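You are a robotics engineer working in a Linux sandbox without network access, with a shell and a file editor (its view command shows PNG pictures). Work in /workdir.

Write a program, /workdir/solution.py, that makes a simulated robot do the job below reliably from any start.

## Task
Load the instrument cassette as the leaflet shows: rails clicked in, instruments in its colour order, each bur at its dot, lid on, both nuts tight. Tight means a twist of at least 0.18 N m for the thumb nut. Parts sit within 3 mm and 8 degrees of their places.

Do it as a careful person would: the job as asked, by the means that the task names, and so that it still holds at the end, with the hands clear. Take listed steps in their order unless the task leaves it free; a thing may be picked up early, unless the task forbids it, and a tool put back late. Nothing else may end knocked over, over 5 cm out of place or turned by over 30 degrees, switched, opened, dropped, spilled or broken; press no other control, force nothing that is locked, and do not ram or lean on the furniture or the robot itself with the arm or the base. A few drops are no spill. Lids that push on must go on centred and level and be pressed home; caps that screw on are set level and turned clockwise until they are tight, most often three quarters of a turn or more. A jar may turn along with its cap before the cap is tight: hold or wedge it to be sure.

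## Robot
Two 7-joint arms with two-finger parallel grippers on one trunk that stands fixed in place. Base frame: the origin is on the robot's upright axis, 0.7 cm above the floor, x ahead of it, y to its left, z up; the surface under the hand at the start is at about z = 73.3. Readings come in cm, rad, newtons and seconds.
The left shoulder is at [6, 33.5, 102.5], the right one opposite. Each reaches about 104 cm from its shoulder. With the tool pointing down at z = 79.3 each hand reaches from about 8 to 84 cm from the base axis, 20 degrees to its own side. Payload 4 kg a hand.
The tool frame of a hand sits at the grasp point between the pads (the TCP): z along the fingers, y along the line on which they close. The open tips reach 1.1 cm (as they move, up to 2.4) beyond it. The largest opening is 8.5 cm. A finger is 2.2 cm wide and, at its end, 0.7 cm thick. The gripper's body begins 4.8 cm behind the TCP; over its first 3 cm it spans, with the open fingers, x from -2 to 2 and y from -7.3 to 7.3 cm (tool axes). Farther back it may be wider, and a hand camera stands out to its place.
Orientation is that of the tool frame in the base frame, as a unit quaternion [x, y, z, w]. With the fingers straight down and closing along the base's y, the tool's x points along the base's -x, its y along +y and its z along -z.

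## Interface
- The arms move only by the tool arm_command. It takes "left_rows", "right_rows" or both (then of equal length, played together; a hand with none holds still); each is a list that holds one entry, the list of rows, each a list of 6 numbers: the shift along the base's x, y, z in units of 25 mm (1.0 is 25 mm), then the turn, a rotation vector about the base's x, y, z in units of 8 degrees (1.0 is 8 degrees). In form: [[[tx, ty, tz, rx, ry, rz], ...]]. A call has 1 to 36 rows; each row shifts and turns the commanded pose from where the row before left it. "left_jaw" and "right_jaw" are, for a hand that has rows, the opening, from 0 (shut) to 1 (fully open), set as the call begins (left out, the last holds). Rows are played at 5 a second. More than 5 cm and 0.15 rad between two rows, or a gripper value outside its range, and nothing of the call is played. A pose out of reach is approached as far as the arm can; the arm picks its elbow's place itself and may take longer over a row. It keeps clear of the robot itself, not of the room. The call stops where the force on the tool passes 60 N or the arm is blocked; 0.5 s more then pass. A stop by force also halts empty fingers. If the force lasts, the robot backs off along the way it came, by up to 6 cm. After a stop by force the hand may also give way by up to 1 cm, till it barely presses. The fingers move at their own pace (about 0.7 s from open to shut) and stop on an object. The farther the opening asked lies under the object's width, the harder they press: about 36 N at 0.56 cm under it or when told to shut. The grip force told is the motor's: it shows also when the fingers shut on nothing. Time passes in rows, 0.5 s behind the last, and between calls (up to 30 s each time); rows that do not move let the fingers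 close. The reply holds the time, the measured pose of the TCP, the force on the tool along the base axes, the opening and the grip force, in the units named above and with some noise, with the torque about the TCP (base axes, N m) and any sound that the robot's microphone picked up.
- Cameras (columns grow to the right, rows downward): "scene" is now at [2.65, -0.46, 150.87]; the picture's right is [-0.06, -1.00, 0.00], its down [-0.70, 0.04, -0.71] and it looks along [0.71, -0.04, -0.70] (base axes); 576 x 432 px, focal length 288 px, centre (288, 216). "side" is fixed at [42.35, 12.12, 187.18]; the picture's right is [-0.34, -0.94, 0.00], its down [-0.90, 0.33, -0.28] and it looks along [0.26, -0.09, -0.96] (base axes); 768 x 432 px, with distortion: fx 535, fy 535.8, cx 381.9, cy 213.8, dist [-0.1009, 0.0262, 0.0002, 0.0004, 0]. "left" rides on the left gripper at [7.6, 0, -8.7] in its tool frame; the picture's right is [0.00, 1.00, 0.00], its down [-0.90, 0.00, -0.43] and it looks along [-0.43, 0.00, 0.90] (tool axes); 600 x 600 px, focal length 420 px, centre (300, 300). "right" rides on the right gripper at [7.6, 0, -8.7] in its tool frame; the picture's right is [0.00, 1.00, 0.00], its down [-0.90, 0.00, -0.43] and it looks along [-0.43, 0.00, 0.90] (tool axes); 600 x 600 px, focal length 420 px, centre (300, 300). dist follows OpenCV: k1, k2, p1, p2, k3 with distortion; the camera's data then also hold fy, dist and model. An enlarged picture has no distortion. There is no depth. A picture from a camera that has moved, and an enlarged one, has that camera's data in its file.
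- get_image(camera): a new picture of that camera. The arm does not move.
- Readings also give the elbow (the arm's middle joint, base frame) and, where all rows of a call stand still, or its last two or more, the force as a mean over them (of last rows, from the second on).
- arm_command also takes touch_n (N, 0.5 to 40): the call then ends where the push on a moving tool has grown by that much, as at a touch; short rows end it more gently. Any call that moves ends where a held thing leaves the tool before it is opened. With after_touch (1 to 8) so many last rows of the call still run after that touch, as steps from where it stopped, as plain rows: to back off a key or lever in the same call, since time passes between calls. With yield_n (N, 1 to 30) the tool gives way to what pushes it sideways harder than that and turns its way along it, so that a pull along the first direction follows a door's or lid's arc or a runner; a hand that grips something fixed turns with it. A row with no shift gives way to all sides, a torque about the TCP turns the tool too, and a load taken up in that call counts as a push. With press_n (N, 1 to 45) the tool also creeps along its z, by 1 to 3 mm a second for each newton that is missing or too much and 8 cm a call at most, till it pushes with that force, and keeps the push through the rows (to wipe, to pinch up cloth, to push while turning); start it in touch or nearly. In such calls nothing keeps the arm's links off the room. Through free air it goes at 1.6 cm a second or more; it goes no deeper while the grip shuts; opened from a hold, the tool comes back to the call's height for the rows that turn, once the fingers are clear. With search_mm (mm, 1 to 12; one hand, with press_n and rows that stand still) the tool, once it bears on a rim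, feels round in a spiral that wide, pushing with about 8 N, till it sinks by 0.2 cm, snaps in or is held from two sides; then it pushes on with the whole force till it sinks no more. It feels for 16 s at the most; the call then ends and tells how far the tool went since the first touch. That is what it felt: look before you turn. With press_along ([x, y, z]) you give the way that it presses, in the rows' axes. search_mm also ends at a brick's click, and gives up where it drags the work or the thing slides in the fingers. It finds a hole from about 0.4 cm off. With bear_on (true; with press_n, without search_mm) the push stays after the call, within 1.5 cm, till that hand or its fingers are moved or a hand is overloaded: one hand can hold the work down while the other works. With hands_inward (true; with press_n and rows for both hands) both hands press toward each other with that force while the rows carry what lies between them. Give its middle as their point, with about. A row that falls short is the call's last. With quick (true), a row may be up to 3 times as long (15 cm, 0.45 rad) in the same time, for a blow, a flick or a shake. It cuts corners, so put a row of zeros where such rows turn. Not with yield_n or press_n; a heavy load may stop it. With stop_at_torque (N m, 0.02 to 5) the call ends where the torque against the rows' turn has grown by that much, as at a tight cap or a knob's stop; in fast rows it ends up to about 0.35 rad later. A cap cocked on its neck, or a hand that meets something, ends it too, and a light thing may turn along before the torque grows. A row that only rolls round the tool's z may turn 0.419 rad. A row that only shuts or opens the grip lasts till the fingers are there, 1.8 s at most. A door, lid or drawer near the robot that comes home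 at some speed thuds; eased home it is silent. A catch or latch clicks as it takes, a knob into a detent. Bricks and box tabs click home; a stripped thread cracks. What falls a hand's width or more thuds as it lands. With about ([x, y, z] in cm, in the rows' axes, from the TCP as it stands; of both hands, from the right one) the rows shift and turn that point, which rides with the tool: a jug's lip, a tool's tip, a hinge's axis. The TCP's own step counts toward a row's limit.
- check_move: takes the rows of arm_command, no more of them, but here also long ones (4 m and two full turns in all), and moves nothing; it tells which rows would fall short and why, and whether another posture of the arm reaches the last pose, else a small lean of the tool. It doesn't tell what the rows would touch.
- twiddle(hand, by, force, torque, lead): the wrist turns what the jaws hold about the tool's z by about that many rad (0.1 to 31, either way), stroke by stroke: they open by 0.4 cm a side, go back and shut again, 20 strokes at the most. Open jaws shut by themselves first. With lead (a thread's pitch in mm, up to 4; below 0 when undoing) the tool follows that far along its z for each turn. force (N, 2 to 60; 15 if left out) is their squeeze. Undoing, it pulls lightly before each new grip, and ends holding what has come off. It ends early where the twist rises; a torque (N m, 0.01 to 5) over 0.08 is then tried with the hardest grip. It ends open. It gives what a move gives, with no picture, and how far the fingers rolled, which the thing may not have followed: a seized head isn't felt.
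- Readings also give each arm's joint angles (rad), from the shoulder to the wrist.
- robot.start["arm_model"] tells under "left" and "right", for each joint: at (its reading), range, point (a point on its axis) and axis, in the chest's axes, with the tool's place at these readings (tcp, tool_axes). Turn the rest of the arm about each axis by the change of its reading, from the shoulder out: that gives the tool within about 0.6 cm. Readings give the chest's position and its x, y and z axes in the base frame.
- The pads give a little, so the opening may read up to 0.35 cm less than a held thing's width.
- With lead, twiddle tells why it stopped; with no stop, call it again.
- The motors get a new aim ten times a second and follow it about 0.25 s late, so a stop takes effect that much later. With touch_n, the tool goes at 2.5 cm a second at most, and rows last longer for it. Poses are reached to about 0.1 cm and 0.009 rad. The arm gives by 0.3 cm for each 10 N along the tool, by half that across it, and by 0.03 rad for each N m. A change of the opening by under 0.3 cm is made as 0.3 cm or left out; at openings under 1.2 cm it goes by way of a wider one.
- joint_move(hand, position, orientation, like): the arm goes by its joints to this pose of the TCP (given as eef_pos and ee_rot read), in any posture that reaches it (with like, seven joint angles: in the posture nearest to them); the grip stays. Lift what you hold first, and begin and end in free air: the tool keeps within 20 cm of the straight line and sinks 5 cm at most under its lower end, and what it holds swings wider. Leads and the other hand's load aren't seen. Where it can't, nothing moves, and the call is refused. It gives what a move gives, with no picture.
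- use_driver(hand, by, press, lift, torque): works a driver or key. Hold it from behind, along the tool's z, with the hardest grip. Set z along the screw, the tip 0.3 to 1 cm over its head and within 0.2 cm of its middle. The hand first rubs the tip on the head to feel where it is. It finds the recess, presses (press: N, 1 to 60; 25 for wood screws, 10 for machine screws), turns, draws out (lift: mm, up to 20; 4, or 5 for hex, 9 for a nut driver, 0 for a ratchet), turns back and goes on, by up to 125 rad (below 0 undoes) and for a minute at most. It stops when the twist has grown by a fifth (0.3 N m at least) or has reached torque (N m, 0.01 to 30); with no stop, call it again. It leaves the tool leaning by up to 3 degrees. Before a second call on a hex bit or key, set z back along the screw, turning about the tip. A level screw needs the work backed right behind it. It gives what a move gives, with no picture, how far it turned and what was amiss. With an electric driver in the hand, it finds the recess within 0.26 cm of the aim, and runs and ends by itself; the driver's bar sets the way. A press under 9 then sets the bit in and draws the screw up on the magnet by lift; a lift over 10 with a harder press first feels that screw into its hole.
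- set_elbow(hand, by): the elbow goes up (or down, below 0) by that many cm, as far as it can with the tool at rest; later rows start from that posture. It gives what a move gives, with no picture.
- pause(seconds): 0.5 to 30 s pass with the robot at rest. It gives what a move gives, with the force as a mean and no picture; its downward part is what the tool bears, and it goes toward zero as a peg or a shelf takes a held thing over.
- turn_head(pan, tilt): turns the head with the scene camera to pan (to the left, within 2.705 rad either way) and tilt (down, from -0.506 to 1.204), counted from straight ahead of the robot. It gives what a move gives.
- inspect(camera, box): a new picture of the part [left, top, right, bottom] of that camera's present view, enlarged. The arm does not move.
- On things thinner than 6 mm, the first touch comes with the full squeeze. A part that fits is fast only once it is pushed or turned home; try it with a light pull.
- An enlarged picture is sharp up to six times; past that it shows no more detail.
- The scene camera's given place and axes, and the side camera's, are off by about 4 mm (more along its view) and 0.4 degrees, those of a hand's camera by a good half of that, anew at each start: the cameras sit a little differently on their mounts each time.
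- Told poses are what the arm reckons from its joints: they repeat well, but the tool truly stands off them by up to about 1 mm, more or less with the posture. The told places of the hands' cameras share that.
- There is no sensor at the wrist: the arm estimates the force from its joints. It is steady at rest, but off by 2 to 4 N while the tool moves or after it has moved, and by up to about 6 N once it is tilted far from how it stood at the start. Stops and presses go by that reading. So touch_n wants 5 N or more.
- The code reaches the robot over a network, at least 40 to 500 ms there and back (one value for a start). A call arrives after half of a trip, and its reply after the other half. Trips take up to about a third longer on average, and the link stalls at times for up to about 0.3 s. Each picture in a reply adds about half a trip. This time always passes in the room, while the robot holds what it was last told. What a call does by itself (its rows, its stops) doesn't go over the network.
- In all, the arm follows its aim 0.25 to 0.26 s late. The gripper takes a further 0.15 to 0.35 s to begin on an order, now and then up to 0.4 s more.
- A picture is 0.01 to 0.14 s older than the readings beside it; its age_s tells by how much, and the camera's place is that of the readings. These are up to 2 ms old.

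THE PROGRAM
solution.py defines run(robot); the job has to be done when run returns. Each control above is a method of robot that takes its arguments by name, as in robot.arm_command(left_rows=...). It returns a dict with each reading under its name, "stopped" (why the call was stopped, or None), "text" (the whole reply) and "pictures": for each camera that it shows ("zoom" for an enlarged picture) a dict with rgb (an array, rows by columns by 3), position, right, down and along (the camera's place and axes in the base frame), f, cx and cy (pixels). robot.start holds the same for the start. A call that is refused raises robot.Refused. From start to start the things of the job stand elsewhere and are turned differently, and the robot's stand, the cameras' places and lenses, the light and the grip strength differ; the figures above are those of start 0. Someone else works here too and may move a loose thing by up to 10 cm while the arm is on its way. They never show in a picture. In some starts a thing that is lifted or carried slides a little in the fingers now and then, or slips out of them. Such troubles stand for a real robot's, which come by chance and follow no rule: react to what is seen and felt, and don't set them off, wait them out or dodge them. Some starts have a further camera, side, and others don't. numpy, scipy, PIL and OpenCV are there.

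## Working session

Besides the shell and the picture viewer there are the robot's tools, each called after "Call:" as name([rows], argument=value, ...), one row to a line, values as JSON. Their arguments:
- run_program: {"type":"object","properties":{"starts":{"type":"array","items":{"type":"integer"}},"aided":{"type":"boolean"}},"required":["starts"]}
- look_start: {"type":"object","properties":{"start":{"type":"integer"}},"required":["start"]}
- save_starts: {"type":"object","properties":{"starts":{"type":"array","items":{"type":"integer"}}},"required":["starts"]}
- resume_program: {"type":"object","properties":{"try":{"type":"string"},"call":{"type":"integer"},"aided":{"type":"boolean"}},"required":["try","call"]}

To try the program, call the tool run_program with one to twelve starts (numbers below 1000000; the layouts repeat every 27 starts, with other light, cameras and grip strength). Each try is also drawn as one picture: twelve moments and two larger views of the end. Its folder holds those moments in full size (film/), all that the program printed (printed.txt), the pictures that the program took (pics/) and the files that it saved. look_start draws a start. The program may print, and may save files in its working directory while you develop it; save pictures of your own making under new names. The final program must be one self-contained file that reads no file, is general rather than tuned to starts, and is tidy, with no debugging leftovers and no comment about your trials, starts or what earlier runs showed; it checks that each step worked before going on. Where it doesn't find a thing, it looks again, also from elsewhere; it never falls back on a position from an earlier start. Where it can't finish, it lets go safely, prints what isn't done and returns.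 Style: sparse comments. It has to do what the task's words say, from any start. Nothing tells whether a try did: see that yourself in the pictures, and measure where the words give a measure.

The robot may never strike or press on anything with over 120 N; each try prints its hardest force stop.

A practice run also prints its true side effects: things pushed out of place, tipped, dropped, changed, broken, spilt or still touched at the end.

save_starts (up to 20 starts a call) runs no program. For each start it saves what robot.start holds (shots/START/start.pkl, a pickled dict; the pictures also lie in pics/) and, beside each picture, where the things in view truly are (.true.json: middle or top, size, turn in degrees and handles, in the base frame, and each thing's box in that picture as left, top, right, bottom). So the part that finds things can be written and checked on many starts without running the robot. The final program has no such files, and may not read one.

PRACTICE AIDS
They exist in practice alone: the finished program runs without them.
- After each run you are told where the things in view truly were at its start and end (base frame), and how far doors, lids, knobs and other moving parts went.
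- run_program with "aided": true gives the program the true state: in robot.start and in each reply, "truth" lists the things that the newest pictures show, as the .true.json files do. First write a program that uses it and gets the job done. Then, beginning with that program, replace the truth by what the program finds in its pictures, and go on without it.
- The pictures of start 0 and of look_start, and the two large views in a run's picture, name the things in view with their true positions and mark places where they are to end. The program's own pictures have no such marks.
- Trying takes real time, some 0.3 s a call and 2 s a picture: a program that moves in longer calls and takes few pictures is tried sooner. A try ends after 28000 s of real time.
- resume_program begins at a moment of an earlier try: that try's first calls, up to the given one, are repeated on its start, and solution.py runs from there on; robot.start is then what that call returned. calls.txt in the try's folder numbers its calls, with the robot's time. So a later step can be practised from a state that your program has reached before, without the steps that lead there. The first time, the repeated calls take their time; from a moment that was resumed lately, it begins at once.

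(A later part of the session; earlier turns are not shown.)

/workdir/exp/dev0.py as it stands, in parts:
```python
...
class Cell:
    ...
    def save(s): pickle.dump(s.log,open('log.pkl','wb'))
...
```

Call:
run_program(starts=[251,252,253,254,255,256,257,258,259,260,261,262])

```text
start 251: the program ran to its end; ended at 1732 s after 781 calls; force stops 0; side effects: none; picture: runs/055_start251/film.png
truly, at the start (base frame, cm): instrument cassette middle [53.4, -8.6, 76.6], turned -105.0 degrees; tapered bur middle [70.0, -33.4, 76.1], turned 2.0 degrees; diamond bur middle [68.6, -47.4, 76.1], turned -4.0 degrees; ceramic bur middle [72.3, -45.9, 77.4], turned -91.0 degrees; coarse sanding bur middle [74.2, -39.3, 76.3], turned 175.0 degrees; fine sanding bur middle [74.7, -30.1, 76.2], turned 0.0 degrees; polishing bur middle [72.4, -41.7, 77.4], turned -91.0 degrees; bur block middle [56.5, -53.0, 76.3], turned 142.0 degrees; blunt probe middle [58.3, -35.9, 76.8], turned -91.0 degrees; small curette middle [66.3, -36.0, 76.8], turned -91.0 degrees; groove file middle [50.3, -35.8, 76.8], turned -91.0 degrees; edge lifter middle [62.3, -36.0, 76.8], turned -91.0 degrees; packing spatula middle [54.3, -35.9, 76.8], turned -91.0 degrees; cassette lid middle [67.6, 22.0, 78.2], turned -95.0 degrees; silicone rail middle [43.6, 36.1, 75.4], turned -16.0 degrees; silicone rail middle [56.8, 26.4, 76.5], turned -5.0 degrees
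truly, at the end (base frame, cm): instrument cassette middle [53.4, -8.6, 76.6], turned -105.0 degrees; coarse sanding bur middle [58.7, -11.1, 77.4], turned -144.0 degrees; bur block middle [58.9, -10.5, 76.1], turned -105.0 degrees; blunt probe middle [47.5, -6.9, 76.5], turned -105.0 degrees; small curette middle [49.7, -7.6, 76.5], turned -105.0 degrees; groove file middle [51.8, -8.1, 76.5], turned -105.0 degrees; edge lifter middle [54.0, -8.8, 76.5], turned -105.0 degrees; packing spatula middle [56.2, -9.2, 76.5], turned -105.0 degrees; cassette lid middle [53.4, -8.7, 79.2], turned -105.0 degrees; silicone rail middle [52.8, -4.3, 76.2], turned 75.0 degrees; silicone rail middle [50.7, -12.0, 76.2], turned 75.0 degrees; thumb nut middle [50.3, -20.3, 78.9], turned -127.0 degrees; thumb nut middle [56.5, 3.1, 78.9], turned 110.0 degrees; cassette right board middle [61.2, -39.5, 75.8], turned -91.0 degrees; cassette left board middle [62.4, 22.4, 75.7], turned -95.0 degrees
grey bur: stopped in row 5 (right hand): the held thing left the tool
left nut: holds 0.30 N m
right nut: holds 0.36 N m
The cassette is loaded and closed.

start 252: the program ran to its end; ended at 1327 s after 720 calls; force stops 0; side effects: none; picture: runs/055_start252/film.png
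truly, at the start (base frame, cm): instrument cassette middle [53.7, -4.6, 75.7], turned -92.0 degrees; tapered bur middle [69.1, -28.3, 75.2], turned 24.0 degrees; diamond bur middle [74.0, -50.0, 75.2], turned 180.0 degrees; ceramic bur middle [66.0, -44.5, 75.0], turned 42.0 degrees; coarse sanding bur middle [72.2, -34.2, 76.5], turned -92.0 degrees; fine sanding bur middle [69.8, -24.6, 75.2], turned -35.0 degrees; polishing bur middle [67.4, -33.8, 75.2], turned 17.0 degrees; bur block middle [57.5, -46.2, 75.4], turned -2.0 degrees; blunt probe middle [58.0, -32.4, 75.9], turned -92.0 degrees; small curette middle [66.0, -32.6, 75.9], turned -92.0 degrees; groove file middle [50.0, -32.2, 75.9], turned -92.0 degrees; edge lifter middle [62.0, -32.5, 75.9], turned -92.0 degrees; packing spatula middle [54.0, -32.3, 75.9], turned -92.0 degrees; cassette lid middle [67.1, 25.3, 77.2], turned -94.0 degrees; silicone rail middle [48.6, 34.9, 75.2], turned -146.0 degrees; silicone rail middle [56.2, 29.5, 75.6], turned -4.0 degrees
truly, at the end (base frame, cm): instrument cassette middle [53.7, -4.6, 75.7], turned -93.0 degrees; diamond bur middle [59.7, -1.7, 76.4], turned 123.0 degrees; coarse sanding bur middle [59.5, -5.9, 76.5], turned 9.0 degrees; fine sanding bur middle [59.4, -8.0, 76.4], turned 178.0 degrees; bur block middle [59.5, -5.3, 75.1], turned -93.0 degrees; blunt probe middle [47.5, -4.3, 75.6], turned -93.0 degrees; small curette middle [49.7, -4.4, 75.6], turned -93.0 degrees; groove file middle [52.0, -4.6, 75.6], turned -93.0 degrees; edge lifter middle [54.3, -4.6, 75.6], turned -93.0 degrees; packing spatula middle [56.5, -4.8, 75.6], turned -93.0 degrees; cassette lid middle [53.7, -4.7, 78.2], turned -93.0 degrees; silicone rail middle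 [52.2, -0.5, 75.3], turned 87.0 degrees; silicone rail middle [51.8, -8.5, 75.3], turned 87.0 degrees; thumb nut middle [53.1, -16.7, 78.0], turned 104.0 degrees; thumb nut middle [54.3, 7.5, 78.0], turned 148.0 degrees; cassette right board middle [60.9, -36.0, 74.9], turned -92.0 degrees
grey bur: the fingers met something on the way to the grey bur
grey bur: the fingers did not close on the grey bur
left nut: holds 0.38 N m
right nut: holds 0.39 N m
The cassette is loaded and closed.

start 253: the program ran to its end; ended at 1519 s after 820 calls; force stops 0; side effects: none; picture: runs/055_start253/film.png
truly, at the start (base frame, cm): instrument cassette middle [68.5, 6.5, 75.6], turned -96.0 degrees; tapered bur middle [79.6, -22.0, 76.3], turned -94.0 degrees; diamond bur middle [81.6, -38.9, 74.3], turned 11.0 degrees; ceramic bur middle [74.7, -36.8, 74.9], turned 137.0 degrees; coarse sanding bur middle [79.4, -26.2, 76.4], turned -94.0 degrees; fine sanding bur middle [79.7, -16.0, 76.3], turned 178.0 degrees; polishing bur middle [75.9, -27.5, 75.1], turned -40.0 degrees; bur block middle [67.9, -42.0, 75.2], turned -98.0 degrees; blunt probe middle [65.3, -23.9, 75.8], turned -94.0 degrees; small curette middle [73.3, -24.4, 75.8], turned -94.0 degrees; groove file middle [57.3, -23.4, 75.8], turned -94.0 degrees; edge lifter middle [69.3, -24.2, 75.8], turned -94.0 degrees; packing spatula middle [61.3, -23.6, 75.8], turned -94.0 degrees; cassette lid middle [76.9, 35.4, 77.1], turned -95.0 degrees; silicone rail middle [57.3, 41.3, 75.0], turned 175.0 degrees; silicone rail middle [66.1, 39.8, 75.5], turned -5.0 degrees
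truly, at the end (base frame, cm): instrument cassette middle [68.6, 8.4, 75.6], turned -96.0 degrees; tapered bur middle [75.0, 12.9, 76.3], turned -120.0 degrees; diamond bur middle [74.7, 10.8, 76.3], turned -7.0 degrees; ceramic bur middle [74.5, 8.7, 76.3], turned 123.0 degrees; coarse sanding bur middle [74.3, 6.6, 76.4], turned -30.0 degrees; fine sanding bur middle [74.1, 4.5, 76.3], turned -24.0 degrees; polishing bur middle [73.9, 2.6, 76.4], turned 139.0 degrees; bur block middle [74.4, 7.3, 75.0], turned -96.0 degrees; blunt probe middle [62.5, 9.1, 75.5], turned -96.0 degrees; small curette middle [64.8, 8.9, 75.5], turned -96.0 degrees; groove file middle [66.9, 8.6, 75.5], turned -96.0 degrees; edge lifter middle [69.2, 8.4, 75.5], turned -96.0 degrees; packing spatula middle [71.5, 8.1, 75.5], turned -96.0 degrees; cassette lid middle [68.7, 8.3, 78.1], turned -96.0 degrees; silicone rail middle [67.4, 12.6, 75.2], turned 84.0 degrees; silicone rail middle [66.5, 4.6, 75.2], turned -96.0 degrees
bur block: the bur block is no longer where it was
grey bur: the right arm does not reach there
lid: the lid does not go into its seat
left nut: holds 0.36 N m
right nut: holds 0.44 N m
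The cassette is loaded and closed.

start 254: the program ran to its end; ended at 1362 s after 739 calls; force stops 0; side effects: none; picture: runs/055_start254/film.png
truly, at the start (base frame, cm): instrument cassette middle [59.4, 6.5, 75.1], turned -71.0 degrees; tapered bur middle [74.0, -21.8, 74.6], turned -176.0 degrees; diamond bur middle [72.0, -35.3, 74.6], turned -133.0 degrees; ceramic bur middle [78.6, -32.8, 74.5], turned 9.0 degrees; coarse sanding bur middle [76.7, -25.0, 75.9], turned -90.0 degrees; fine sanding bur middle [76.7, -16.6, 75.9], turned -90.0 degrees; polishing bur middle [74.2, -30.1, 74.6], turned -142.0 degrees; bur block middle [62.3, -37.3, 74.9], turned 0.0 degrees; blunt probe middle [62.5, -23.5, 75.3], turned -90.0 degrees; small curette middle [70.5, -23.6, 75.3], turned -90.0 degrees; groove file middle [54.5, -23.4, 75.3], turned -90.0 degrees; edge lifter middle [66.5, -23.5, 75.3], turned -90.0 degrees; packing spatula middle [58.5, -23.5, 75.3], turned -90.0 degrees; cassette lid middle [71.2, 37.3, 76.7], turned -90.0 degrees; silicone rail middle [50.8, 44.9, 74.5], turned 180.0 degrees; silicone rail middle [60.0, 40.9, 75.0], turned 0.0 degrees
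truly, at the end (base frame, cm): instrument cassette middle [59.4, 6.4, 75.1], turned -71.0 degrees; tapered bur middle [63.3, 13.3, 75.9], turned 90.0 degrees; diamond bur middle [63.9, 11.3, 75.9], turned 129.0 degrees; ceramic bur middle [64.6, 9.3, 75.9], turned -170.0 degrees; coarse sanding bur middle [65.3, 7.3, 75.9], turned 0.0 degrees; fine sanding bur middle [65.9, 5.3, 75.9], turned -21.0 degrees; polishing bur middle [66.5, 3.4, 75.9], turned 76.0 degrees; bur block middle [65.1, 7.9, 74.6], turned -71.0 degrees; blunt probe middle [53.5, 4.5, 75.0], turned -71.0 degrees; small curette middle [55.7, 5.2, 75.0], turned -71.0 degrees; groove file middle [57.8, 5.9, 75.0], turned -71.0 degrees; edge lifter middle [60.0, 6.6, 75.0], turned -71.0 degrees; packing spatula middle [62.1, 7.4, 75.0], turned -71.0 degrees; cassette lid middle [59.5, 6.4, 77.7], turned -71.0 degrees; silicone rail middle [56.5, 9.7, 74.7], turned 109.0 degrees; silicone rail middle [59.1, 2.1, 74.7], turned 109.0 degrees
left rail: the left rail has slid in the fingers
left nut: holds 0.42 N m
right nut: holds 0.35 N m
The cassette is loaded and closed.

start 255: the program ran to its end; ended at 1707 s after 808 calls; force stops 0; side effects: none; picture: runs/055_start255/film.png
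truly, at the start (base frame, cm): instrument cassette middle [57.1, -4.3, 75.4], turned -79.0 degrees; tapered bur middle [71.1, -28.1, 74.9], turned -5.0 degrees; diamond bur middle [79.1, -49.4, 74.1], turned 55.0 degrees; ceramic bur middle [71.8, -41.8, 74.7], turned -174.0 degrees; coarse sanding bur middle [73.4, -33.5, 76.2], turned 6.0 degrees; fine sanding bur middle [76.7, -26.6, 74.1], turned -4.0 degrees; polishing bur middle [69.5, -38.7, 74.9], turned 0.0 degrees; bur block middle [60.8, -49.6, 74.9], turned 32.0 degrees; blunt probe middle [59.1, -31.5, 75.6], turned -88.0 degrees; small curette middle [67.1, -31.3, 75.6], turned -88.0 degrees; groove file middle [51.1, -31.8, 75.6], turned -88.0 degrees; edge lifter middle [63.1, -31.4, 75.6], turned -88.0 degrees; packing spatula middle [55.1, -31.7, 75.6], turned -88.0 degrees; cassette lid middle [65.7, 26.9, 76.9], turned -92.0 degrees; silicone rail middle [49.0, 33.7, 75.0], turned -154.0 degrees; silicone rail middle [54.6, 30.8, 75.3], turned -2.0 degrees
truly, at the end (base frame, cm): instrument cassette middle [57.3, -4.2, 75.4], turned -80.0 degrees; tapered bur middle [62.1, 2.0, 76.1], turned -145.0 degrees; diamond bur middle [62.5, 0.0, 76.1], turned 124.0 degrees; ceramic bur middle [62.9, -2.2, 76.1], turned 53.0 degrees; coarse sanding bur middle [63.2, -4.3, 76.1], turned 107.0 degrees; fine sanding bur middle [63.7, -6.2, 76.1], turned -164.0 degrees; polishing bur middle [64.0, -8.4, 76.1], turned -146.0 degrees; bur block middle [63.1, -3.5, 74.8], turned -79.0 degrees; blunt probe middle [51.2, -5.4, 75.3], turned -80.0 degrees; small curette middle [53.4, -4.9, 75.3], turned -80.0 degrees; groove file middle [55.6, -4.6, 75.3], turned -80.0 degrees; edge lifter middle [57.9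, -4.1, 75.3], turned -80.0 degrees; packing spatula middle [60.1, -3.7, 75.3], turned -79.0 degrees; cassette lid middle [57.4, -4.3, 77.9], turned -80.0 degrees; silicone rail middle [56.4, -8.5, 75.0], turned 100.0 degrees; silicone rail middle [54.9, -0.6, 75.0], turned -80.0 degrees
left nut: holds 0.31 N m
right nut: holds 0.38 N m
The cassette is loaded and closed.

start 256: the program ran to its end; ended at 1942 s after 840 calls; force stops 0; side effects: none; picture: runs/055_start256/film.png
truly, at the start (base frame, cm): instrument cassette middle [58.6, 3.2, 75.4], turned -113.0 degrees; tapered bur middle [76.3, -24.3, 74.9], turned -41.0 degrees; diamond bur middle [78.8, -38.7, 74.9], turned 3.0 degrees; ceramic bur middle [85.5, -36.3, 74.0], turned 15.0 degrees; coarse sanding bur middle [75.7, -22.2, 75.0], turned 25.0 degrees; fine sanding bur middle [77.1, -20.7, 74.9], turned 23.0 degrees; polishing bur middle [87.5, -27.3, 74.1], turned 39.0 degrees; bur block middle [66.9, -40.2, 75.1], turned 6.0 degrees; blunt probe middle [65.7, -26.4, 75.6], turned -84.0 degrees; small curette middle [73.6, -25.6, 75.6], turned -84.0 degrees; groove file middle [57.7, -27.2, 75.6], turned -84.0 degrees; edge lifter middle [69.7, -26.0, 75.6], turned -84.0 degrees; packing spatula middle [61.7, -26.8, 75.6], turned -84.0 degrees; cassette lid middle [66.1, 35.5, 76.9], turned -89.0 degrees; silicone rail middle [46.2, 36.9, 74.9], turned -179.0 degrees; silicone rail middle [54.8, 38.7, 75.3], turned 1.0 degrees
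truly, at the end (base frame, cm): instrument cassette middle [58.8, 3.0, 75.4], turned -112.0 degrees; tapered bur middle [66.1, 5.5, 76.2], turned 120.0 degrees; diamond bur middle [65.4, 3.7, 76.1], turned 120.0 degrees; ceramic bur middle [64.7, 1.8, 76.2], turned 97.0 degrees; coarse sanding bur middle [63.8, -0.2, 76.2], turned 102.0 degrees; fine sanding bur middle [62.9, -2.0, 76.1], turned 156.0 degrees; polishing bur middle [62.2, -4.1, 76.2], turned -130.0 degrees; bur block middle [64.0, 0.4, 74.8], turned -112.0 degrees; blunt probe middle [53.1, 5.5, 75.3], turned -112.0 degrees; small curette middle [55.1, 4.6, 75.3], turned -112.0 degrees; groove file middle [57.2, 3.7, 75.3], turned -113.0 degrees; edge lifter middle [59.3, 2.9, 75.3], turned -112.0 degrees; packing spatula middle [61.4, 2.0, 75.3], turned -112.0 degrees; cassette lid middle [58.8, 2.9, 77.9], turned -113.0 degrees; silicone rail middle [58.7, 7.4, 75.0], turned 68.0 degrees; silicone rail middle [55.7, 0.0, 75.0], turned -112.0 degrees
grey bur: the fingers met something on the way to the brown bur
grey bur: the fingers met something on the way to the brown bur
grey bur: the fingers met something on the way to the brown bur
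pink bur: stopped in row 16 (right hand): the held thing left the tool
left nut: holds 0.32 N m
right nut: holds 0.29 N m
The cassette is loaded and closed.

start 257: the program ran to its end; ended at 1947 s after 842 calls; force stops 0; side effects: none; picture: runs/055_start257/film.png
truly, at the start (base frame, cm): instrument cassette middle [64.1, -8.6, 75.7], turned -92.0 degrees; tapered bur middle [80.6, -33.4, 76.4], turned -92.0 degrees; diamond bur middle [89.9, -56.0, 74.4], turned 121.0 degrees; ceramic bur middle [76.0, -47.0, 75.0], turned 61.0 degrees; coarse sanding bur middle [88.8, -42.5, 74.5], turned 146.0 degrees; fine sanding bur middle [78.1, -24.5, 74.4], turned -80.0 degrees; polishing bur middle [77.0, -44.2, 75.2], turned -13.0 degrees; bur block middle [68.4, -53.6, 75.2], turned -169.0 degrees; blunt probe middle [66.3, -35.5, 75.9], turned -92.0 degrees; small curette middle [74.3, -35.9, 75.9], turned -92.0 degrees; groove file middle [58.3, -35.2, 75.9], turned -92.0 degrees; edge lifter middle [70.3, -35.7, 75.9], turned -92.0 degrees; packing spatula middle [62.3, -35.4, 75.9], turned -92.0 degrees; cassette lid middle [76.8, 23.2, 77.2], turned -95.0 degrees; silicone rail middle [54.8, 28.6, 74.5], turned -1.0 degrees; silicone rail middle [65.9, 27.6, 75.6], turned -5.0 degrees
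truly, at the end (base frame, cm): instrument cassette middle [64.2, -8.6, 75.7], turned -92.0 degrees; coarse sanding bur middle [70.0, -9.9, 76.4], turned -3.0 degrees; fine sanding bur middle [69.8, -11.9, 76.4], turned -2.0 degrees; bur block middle [70.0, -9.2, 75.1], turned -92.0 degrees; blunt probe middle [58.0, -8.4, 75.6], turned -92.0 degrees; small curette middle [60.3, -8.4, 75.6], turned -92.0 degrees; groove file middle [62.5, -8.6, 75.6], turned -92.0 degrees; edge lifter middle [64.7, -8.6, 75.6], turned -92.0 degrees; packing spatula middle [67.0, -8.8, 75.6], turned -92.0 degrees; cassette lid middle [64.2, -8.7, 78.2], turned -92.0 degrees; silicone rail middle [62.7, -4.6, 75.3], turned -92.0 degrees; silicone rail middle [62.3, -12.6, 75.3], turned -92.0 degrees; thumb nut middle [63.7, -20.7, 78.0], turned -86.0 degrees; thumb nut middle [64.7, 3.5, 78.0], turned 25.0 degrees; cassette right board middle [69.2, -39.2, 74.9], turned -92.0 degrees
lid: stopped in row 3 (left hand): the held thing left the tool
left nut: holds 0.31 N m
right nut: holds 0.32 N m
The cassette is loaded and closed.

start 258: the program ran to its end; ended at 1423 s after 757 calls; force stops 0; side effects: none; picture: runs/055_start258/film.png
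truly, at the start (base frame, cm): instrument cassette middle [64.3, 4.0, 76.5], turned -98.0 degrees; diamond bur middle [78.1, -43.0, 75.2], turned 167.0 degrees; ceramic bur middle [73.9, -38.1, 77.2], turned -96.0 degrees; fine sanding bur middle [80.0, -22.3, 75.2], turned -92.0 degrees; polishing bur middle [75.9, -35.9, 76.0], turned -176.0 degrees; bur block middle [59.2, -40.5, 76.2], turned -6.0 degrees; blunt probe middle [60.9, -26.8, 76.7], turned -96.0 degrees; small curette middle [68.8, -27.7, 76.7], turned -96.0 degrees; groove file middle [52.9, -25.9, 76.7], turned -96.0 degrees; edge lifter middle [64.8, -27.2, 76.7], turned -96.0 degrees; packing spatula middle [56.9, -26.3, 76.7], turned -96.0 degrees; cassette lid middle [76.2, 31.8, 78.0], turned -99.0 degrees; silicone rail middle [60.9, 37.7, 76.4], turned -9.0 degrees; silicone rail middle [65.6, 36.9, 76.4], turned -9.0 degrees; thumb nut middle [58.8, 24.3, 77.5], turned 171.0 degrees; thumb nut middle [63.8, 23.6, 77.5], turned 171.0 degrees
truly, at the end (base frame, cm): instrument cassette middle [64.3, 3.9, 76.5], turned -98.0 degrees; tapered bur middle [70.9, 8.4, 77.2], turned 136.0 degrees; diamond bur middle [70.5, 6.2, 77.2], turned 99.0 degrees; ceramic bur middle [70.1, 4.2, 77.2], turned -81.0 degrees; coarse sanding bur middle [70.0, 2.1, 77.3], turned -51.0 degrees; fine sanding bur middle [69.7, 0.0, 77.2], turned -164.0 degrees; polishing bur middle [69.3, -2.0, 77.3], turned 30.0 degrees; bur block middle [70.0, 2.8, 75.9], turned -98.0 degrees; blunt probe middle [58.2, 4.8, 76.4], turned -98.0 degrees; small curette middle [60.4, 4.4, 76.4], turned -98.0 degrees; groove file middle [62.6, 4.2, 76.4], turned -98.0 degrees; edge lifter middle [64.9, 3.9, 76.4], turned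 -98.0 degrees; packing spatula middle [67.1, 3.6, 76.4], turned -98.0 degrees; cassette lid middle [64.4, 3.9, 79.0], turned -98.0 degrees; silicone rail middle [63.1, 8.1, 76.1], turned -98.0 degrees; silicone rail middle [62.1, 0.2, 76.1], turned 82.0 degrees
left nut: holds 0.42 N m
right nut: holds 0.42 N m
The cassette is loaded and closed.

start 259: the program ran to its end; ended at 1423 s after 761 calls; force stops 0; side effects: none; picture: runs/055_start259/film.png
truly, at the start (base frame, cm): instrument cassette middle [57.3, 7.1, 75.8], turned -92.0 degrees; tapered bur middle [79.2, -18.6, 74.5], turned 174.0 degrees; diamond bur middle [81.2, -34.6, 74.5], turned -176.0 degrees; ceramic bur middle [74.8, -32.3, 75.2], turned -163.0 degrees; coarse sanding bur middle [76.1, -22.6, 76.6], turned -87.0 degrees; fine sanding bur middle [75.4, -10.6, 74.8], turned -147.0 degrees; polishing bur middle [80.4, -25.5, 74.5], turned 38.0 degrees; bur block middle [62.4, -35.7, 75.6], turned 3.0 degrees; blunt probe middle [61.8, -21.9, 76.0], turned -87.0 degrees; small curette middle [69.8, -21.5, 76.0], turned -87.0 degrees; groove file middle [53.8, -22.3, 76.0], turned -87.0 degrees; edge lifter middle [65.8, -21.7, 76.0], turned -87.0 degrees; packing spatula middle [57.8, -22.1, 76.0], turned -87.0 degrees; cassette lid middle [67.3, 38.7, 77.4], turned -92.0 degrees; silicone rail middle [46.4, 49.0, 75.1], turned 178.0 degrees; silicone rail middle [55.5, 46.4, 75.4], turned 1.0 degrees
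truly, at the end (base frame, cm): instrument cassette middle [57.4, 7.1, 75.8], turned -92.0 degrees; tapered bur middle [63.4, 12.1, 76.6], turned -150.0 degrees; diamond bur middle [63.2, 10.0, 76.6], turned -58.0 degrees; ceramic bur middle [63.3, 8.0, 76.6], turned 6.0 degrees; coarse sanding bur middle [63.1, 5.9, 76.6], turned -6.0 degrees; fine sanding bur middle [63.1, 3.9, 76.6], turned 142.0 degrees; polishing bur middle [63.0, 1.7, 76.6], turned -3.0 degrees; bur block middle [63.2, 6.5, 75.3], turned -92.0 degrees; blunt probe middle [51.2, 7.3, 75.7], turned -92.0 degrees; small curette middle [53.5, 7.2, 75.7], turned -92.0 degrees; groove file middle [55.7, 7.2, 75.7], turned -92.0 degrees; edge lifter middle [58.0, 7.1, 75.7], turned -92.0 degrees; packing spatula middle [60.2, 7.0, 75.7], turned -92.0 degrees; cassette lid middle [57.4, 7.0, 78.4], turned -92.0 degrees; silicone rail middle [55.8, 11.2, 75.4], turned 88.0 degrees; silicone rail middle [55.5, 3.2, 75.4], turned 88.0 degrees
white bur: the fingers did not close on the white bur
white bur: stopped in row 3 (right hand): the held thing left the tool
left nut: holds 0.29 N m
right nut: holds 0.32 N m
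The cassette is loaded and closed.

start 260: the program ran to its end; ended at 1514 s after 840 calls; force stops 0; side effects: none; picture: runs/055_start260/film.png
truly, at the start (base frame, cm): instrument cassette middle [58.2, 6.7, 76.6], turned -84.0 degrees; tapered bur middle [77.4, -22.8, 76.1], turned 4.0 degrees; diamond bur middle [79.1, -41.3, 75.6], turned 41.0 degrees; ceramic bur middle [75.7, -35.7, 76.0], turned -84.0 degrees; coarse sanding bur middle [81.6, -24.5, 76.3], turned -166.0 degrees; fine sanding bur middle [78.2, -13.1, 75.4], turned -93.0 degrees; polishing bur middle [78.0, -31.5, 76.1], turned -12.0 degrees; bur block middle [66.8, -40.0, 76.4], turned -152.0 degrees; blunt probe middle [65.2, -25.3, 76.8], turned -84.0 degrees; small curette middle [73.2, -24.5, 76.8], turned -84.0 degrees; groove file middle [57.3, -26.2, 76.8], turned -84.0 degrees; edge lifter middle [69.2, -24.9, 76.8], turned -84.0 degrees; packing spatula middle [61.3, -25.7, 76.8], turned -84.0 degrees; cassette lid middle [67.0, 36.1, 78.2], turned -84.0 degrees; silicone rail middle [42.9, 40.3, 75.4], turned 16.0 degrees; silicone rail middle [55.5, 38.4, 76.5], turned 6.0 degrees
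truly, at the end (base frame, cm): instrument cassette middle [58.3, 6.8, 76.6], turned -84.0 degrees; tapered bur middle [63.7, 12.6, 77.4], turned 162.0 degrees; diamond bur middle [63.8, 10.4, 77.4], turned 10.0 degrees; ceramic bur middle [64.1, 8.3, 77.4], turned -151.0 degrees; coarse sanding bur middle [64.3, 6.2, 77.4], turned 115.0 degrees; fine sanding bur middle [64.3, 4.2, 77.4], turned -62.0 degrees; polishing bur middle [64.6, 2.1, 77.4], turned -25.0 degrees; bur block middle [64.1, 6.9, 76.1], turned -85.0 degrees; blunt probe middle [52.2, 6.2, 76.5], turned -84.0 degrees; small curette middle [54.4, 6.4, 76.5], turned -85.0 degrees; groove file middle [56.6, 6.6, 76.5], turned -84.0 degrees; edge lifter middle [58.9, 6.8, 76.5], turned -85.0 degrees; packing spatula middle [61.1, 7.0, 76.5], turned -84.0 degrees; cassette lid middle [58.4, 6.7, 79.2], turned -84.0 degrees; silicone rail middle [56.2, 10.6, 76.2], turned -84.0 degrees; silicone rail middle [57.0, 2.6, 76.2], turned -84.0 degrees
gold bur: the gold bur is no longer where it was
left nut: holds 0.34 N m
right nut: holds 0.02 N m
right nut: holds 0.30 N m
The cassette is loaded and closed.

start 261: the program ran to its end; ended at 1576 s after 722 calls; force stops 0; side effects: none; picture: runs/055_start261/film.png
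truly, at the start (base frame, cm): instrument cassette middle [54.4, 13.7, 75.7], turned -79.0 degrees; tapered bur middle [72.8, -10.5, 75.2], turned 136.0 degrees; diamond bur middle [71.2, -23.3, 75.2], turned -3.0 degrees; ceramic bur middle [76.6, -20.7, 76.5], turned -85.0 degrees; coarse sanding bur middle [81.1, -13.0, 74.6], turned -71.0 degrees; fine sanding bur middle [69.6, -1.7, 75.3], turned -127.0 degrees; polishing bur middle [72.9, -17.7, 75.2], turned -172.0 degrees; bur block middle [62.8, -28.6, 75.5], turned 35.0 degrees; blunt probe middle [61.6, -12.3, 75.9], turned -85.0 degrees; small curette middle [69.5, -11.5, 75.9], turned -85.0 degrees; groove file middle [53.6, -13.0, 75.9], turned -85.0 degrees; edge lifter middle [65.5, -11.9, 75.9], turned -85.0 degrees; packing spatula middle [57.6, -12.7, 75.9], turned -85.0 degrees; cassette lid middle [65.0, 47.7, 77.3], turned -87.0 degrees; silicone rail middle [40.7, 56.2, 74.5], turned -160.0 degrees; silicone rail middle [53.6, 50.5, 75.6], turned 3.0 degrees
truly, at the end (base frame, cm): instrument cassette middle [54.4, 13.7, 75.7], turned -79.0 degrees; tapered bur middle [59.2, 20.0, 76.5], turned -44.0 degrees; diamond bur middle [59.5, 17.8, 76.5], turned 139.0 degrees; coarse sanding bur middle [60.4, 13.9, 76.5], turned -145.0 degrees; fine sanding bur middle [60.7, 11.7, 76.5], turned -92.0 degrees; bur block middle [60.2, 14.4, 75.2], turned -79.0 degrees; blunt probe middle [48.3, 12.6, 75.6], turned -79.0 degrees; small curette middle [50.6, 12.9, 75.6], turned -79.0 degrees; groove file middle [52.8, 13.3, 75.6], turned -79.0 degrees; edge lifter middle [54.9, 13.8, 75.6], turned -79.0 degrees; packing spatula middle [57.2, 14.3, 75.6], turned -79.0 degrees; cassette lid middle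 [54.5, 13.6, 78.3], turned -79.0 degrees; silicone rail middle [52.0, 17.3, 75.3], turned 101.0 degrees; silicone rail middle [53.5, 9.4, 75.3], turned 101.0 degrees; thumb nut middle [56.7, 1.8, 78.0], turned 60.0 degrees; thumb nut middle [52.1, 25.6, 78.0], turned 38.0 degrees
left nut: holds 0.32 N m
right nut: holds 0.40 N m
The cassette is loaded and closed.

start 262: the program ran to its end; ended at 1448 s after 795 calls; force stops 0; side effects: none; picture: runs/055_start262/film.png
truly, at the start (base frame, cm): instrument cassette middle [63.6, -7.3, 74.9], turned -91.0 degrees; tapered bur middle [78.1, -30.3, 74.4], turned 30.0 degrees; diamond bur middle [78.5, -49.0, 74.4], turned -66.0 degrees; ceramic bur middle [78.7, -43.0, 74.3], turned 7.0 degrees; coarse sanding bur middle [81.3, -32.7, 75.8], turned 47.0 degrees; fine sanding bur middle [86.3, -27.6, 73.7], turned -163.0 degrees; polishing bur middle [76.9, -38.4, 74.4], turned 50.0 degrees; bur block middle [69.3, -51.3, 74.7], turned -171.0 degrees; blunt probe middle [66.3, -35.3, 75.1], turned -86.0 degrees; small curette middle [74.3, -34.8, 75.1], turned -86.0 degrees; groove file middle [58.3, -35.8, 75.1], turned -86.0 degrees; edge lifter middle [70.3, -35.0, 75.1], turned -86.0 degrees; packing spatula middle [62.3, -35.5, 75.1], turned -86.0 degrees; cassette lid middle [75.1, 29.0, 76.5], turned -91.0 degrees; silicone rail middle [54.3, 35.8, 74.2], turned 179.0 degrees; silicone rail middle [64.0, 32.8, 74.8], turned -1.0 degrees
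truly, at the end (base frame, cm): instrument cassette middle [63.6, -7.4, 74.9], turned -91.0 degrees; tapered bur middle [69.5, -2.3, 75.7], turned -88.0 degrees; diamond bur middle [69.5, -4.5, 75.7], turned 127.0 degrees; ceramic bur middle [69.4, -6.5, 75.7], turned -60.0 degrees; coarse sanding bur middle [69.3, -8.6, 75.7], turned -26.0 degrees; fine sanding bur middle [69.3, -10.7, 75.7], turned 144.0 degrees; polishing bur middle [69.3, -12.7, 75.7], turned 144.0 degrees; bur block middle [69.4, -7.9, 74.4], turned -91.0 degrees; blunt probe middle [57.4, -7.3, 74.8], turned -91.0 degrees; small curette middle [59.7, -7.3, 74.8], turned -91.0 degrees; groove file middle [61.9, -7.4, 74.8], turned -91.0 degrees; edge lifter middle [64.2, -7.4, 74.8], turned -91.0 degrees; packing spatula middle [66.4, -7.5, 74.8], turned -91.0 degrees; cassette lid middle [63.6, -7.5, 77.5], turned -91.0 degrees; silicone rail middle [62.0, -3.4, 74.5], turned 89.0 degrees; silicone rail middle [61.8, -11.4, 74.5], turned 89.0 degrees
grey bur: stopped in row 5 (right hand): the held thing left the tool
left nut: holds 0.23 N m
right nut: holds 0.34 N m
The cassette is loaded and closed.
```

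```bash
cd /workdir && cmp solution.py tmp/solution_055.py && echo same && cat tmp/sheet.py && ls runs | grep '^055' && cat tmp/chk.py
```

```text
same
import sys, glob, re
from PIL import Image, ImageDraw
dirs=sorted(glob.glob(f'runs/{sys.argv[1]}_start*'))
S=400
A=Image.new('RGB',(4*S,(len(dirs)+3)//4*S)); B=A.copy()
for n,d in enumerate(dirs):
    calls=[l.split()[3] for l in open(d+'/calls.txt') if len(l.split())>3]
    pics=[p for p in sorted(glob.glob(d+'/pics/*.png'),key=lambda p:int(p.split('/')[-1].split('_')[0])) if '/000_' not in p]
    s=''.join('p' if c in('inspect','get_image') else '.' for c in calls)
    m=max(re.finditer('p+',s),key=lambda m:len(m.group()))
    k=s[:m.end()].count('p')
    for T,p in ((A,pics[k-4]),(B,pics[-2])):
        im=Image.open(p).convert('RGB').resize((S,S)); ImageDraw.Draw(im).text((4,4),d[-8:]+' '+p.split('/')[-1],fill='red')
        T.paste(im,(n%4*S,n//4*S))
    print(d,len(pics),s.count('p'),len(m.group()))
A.save('tmp/A.png');B.save('tmp/B.png')
055_start251
055_start252
055_start253
055_start254
055_start255
055_start256
055_start257
055_start258
055_start259
055_start260
055_start261
055_start262
import sys, numpy as np
# start, cassette x y yaw, then x y of: probe curette file lifter spatula rail rail block
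for l in sys.stdin:
    v=[float(x) for x in l.split()]; c=complex(*v[1:3]); P=np.array(v[4:]).reshape(-1,2)@[1,1j]-c
    G=np.array([-6.19,-3.94,-1.69,.56,2.81,-1.69+4j,-1.69-4j,5.8-.4j])
    if P[5].imag<P[6].imag: P[[5,6]]=P[[6,5]]
    a=np.clip(np.angle((P[5:]*G[5:].conj()).sum(),deg=True),v[3]+89.5,v[3]+90.5)
    E=P*np.exp(-1j*np.radians(a))-G
    print(int(v[0]),' '.join(f'{abs(e):.2f}' for e in E))
```

```bash
cd /workdir && python3 tmp/sheet.py 055 && ls runs/055_start251 runs/055_start251/film && python3 - <<'E'
import glob
from PIL import Image, ImageDraw
dirs=sorted(glob.glob('runs/055_start*'))
W,H=480,360
A=Image.new('RGB',(4*W,3*H))
for n,d in enumerate(dirs):
    p=sorted(glob.glob(d+'/film/11_*.png'))[-1]
    im=Image.open(p).convert('RGB'); w,h=im.size
    im=im.crop((int(.28*w),int(.28*h),int(.72*w),int(.75*h))).resize((W,H),Image.LANCZOS)
    ImageDraw.Draw(im).text((4,4),d[-8:],fill='red')
    A.paste(im,(n%4*W,n//4*H))
A.save('tmp/C.png')
E
```

```text
runs/055_start251 306 306 48
runs/055_start252 292 292 48
runs/055_start253 312 312 48
runs/055_start254 297 297 48
runs/055_start255 313 313 48
runs/055_start256 328 328 48
runs/055_start257 330 330 48
runs/055_start258 297 297 48
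runs/055_start259 300 300 48
runs/055_start260 316 316 48
runs/055_start261 286 286 48
runs/055_start262 306 306 48
runs/055_start251:
calls.txt
film
film.png
pics
printed.txt
solution.py

runs/055_start251/film:
00_0s.png
01_53s.png
02_101s.png
03_160s.png
04_251s.png
05_393s.png
06_604s.png
07_792s.png
08_980s.png
09_1144s.png
10_1425s.png
11_1732s.png
```

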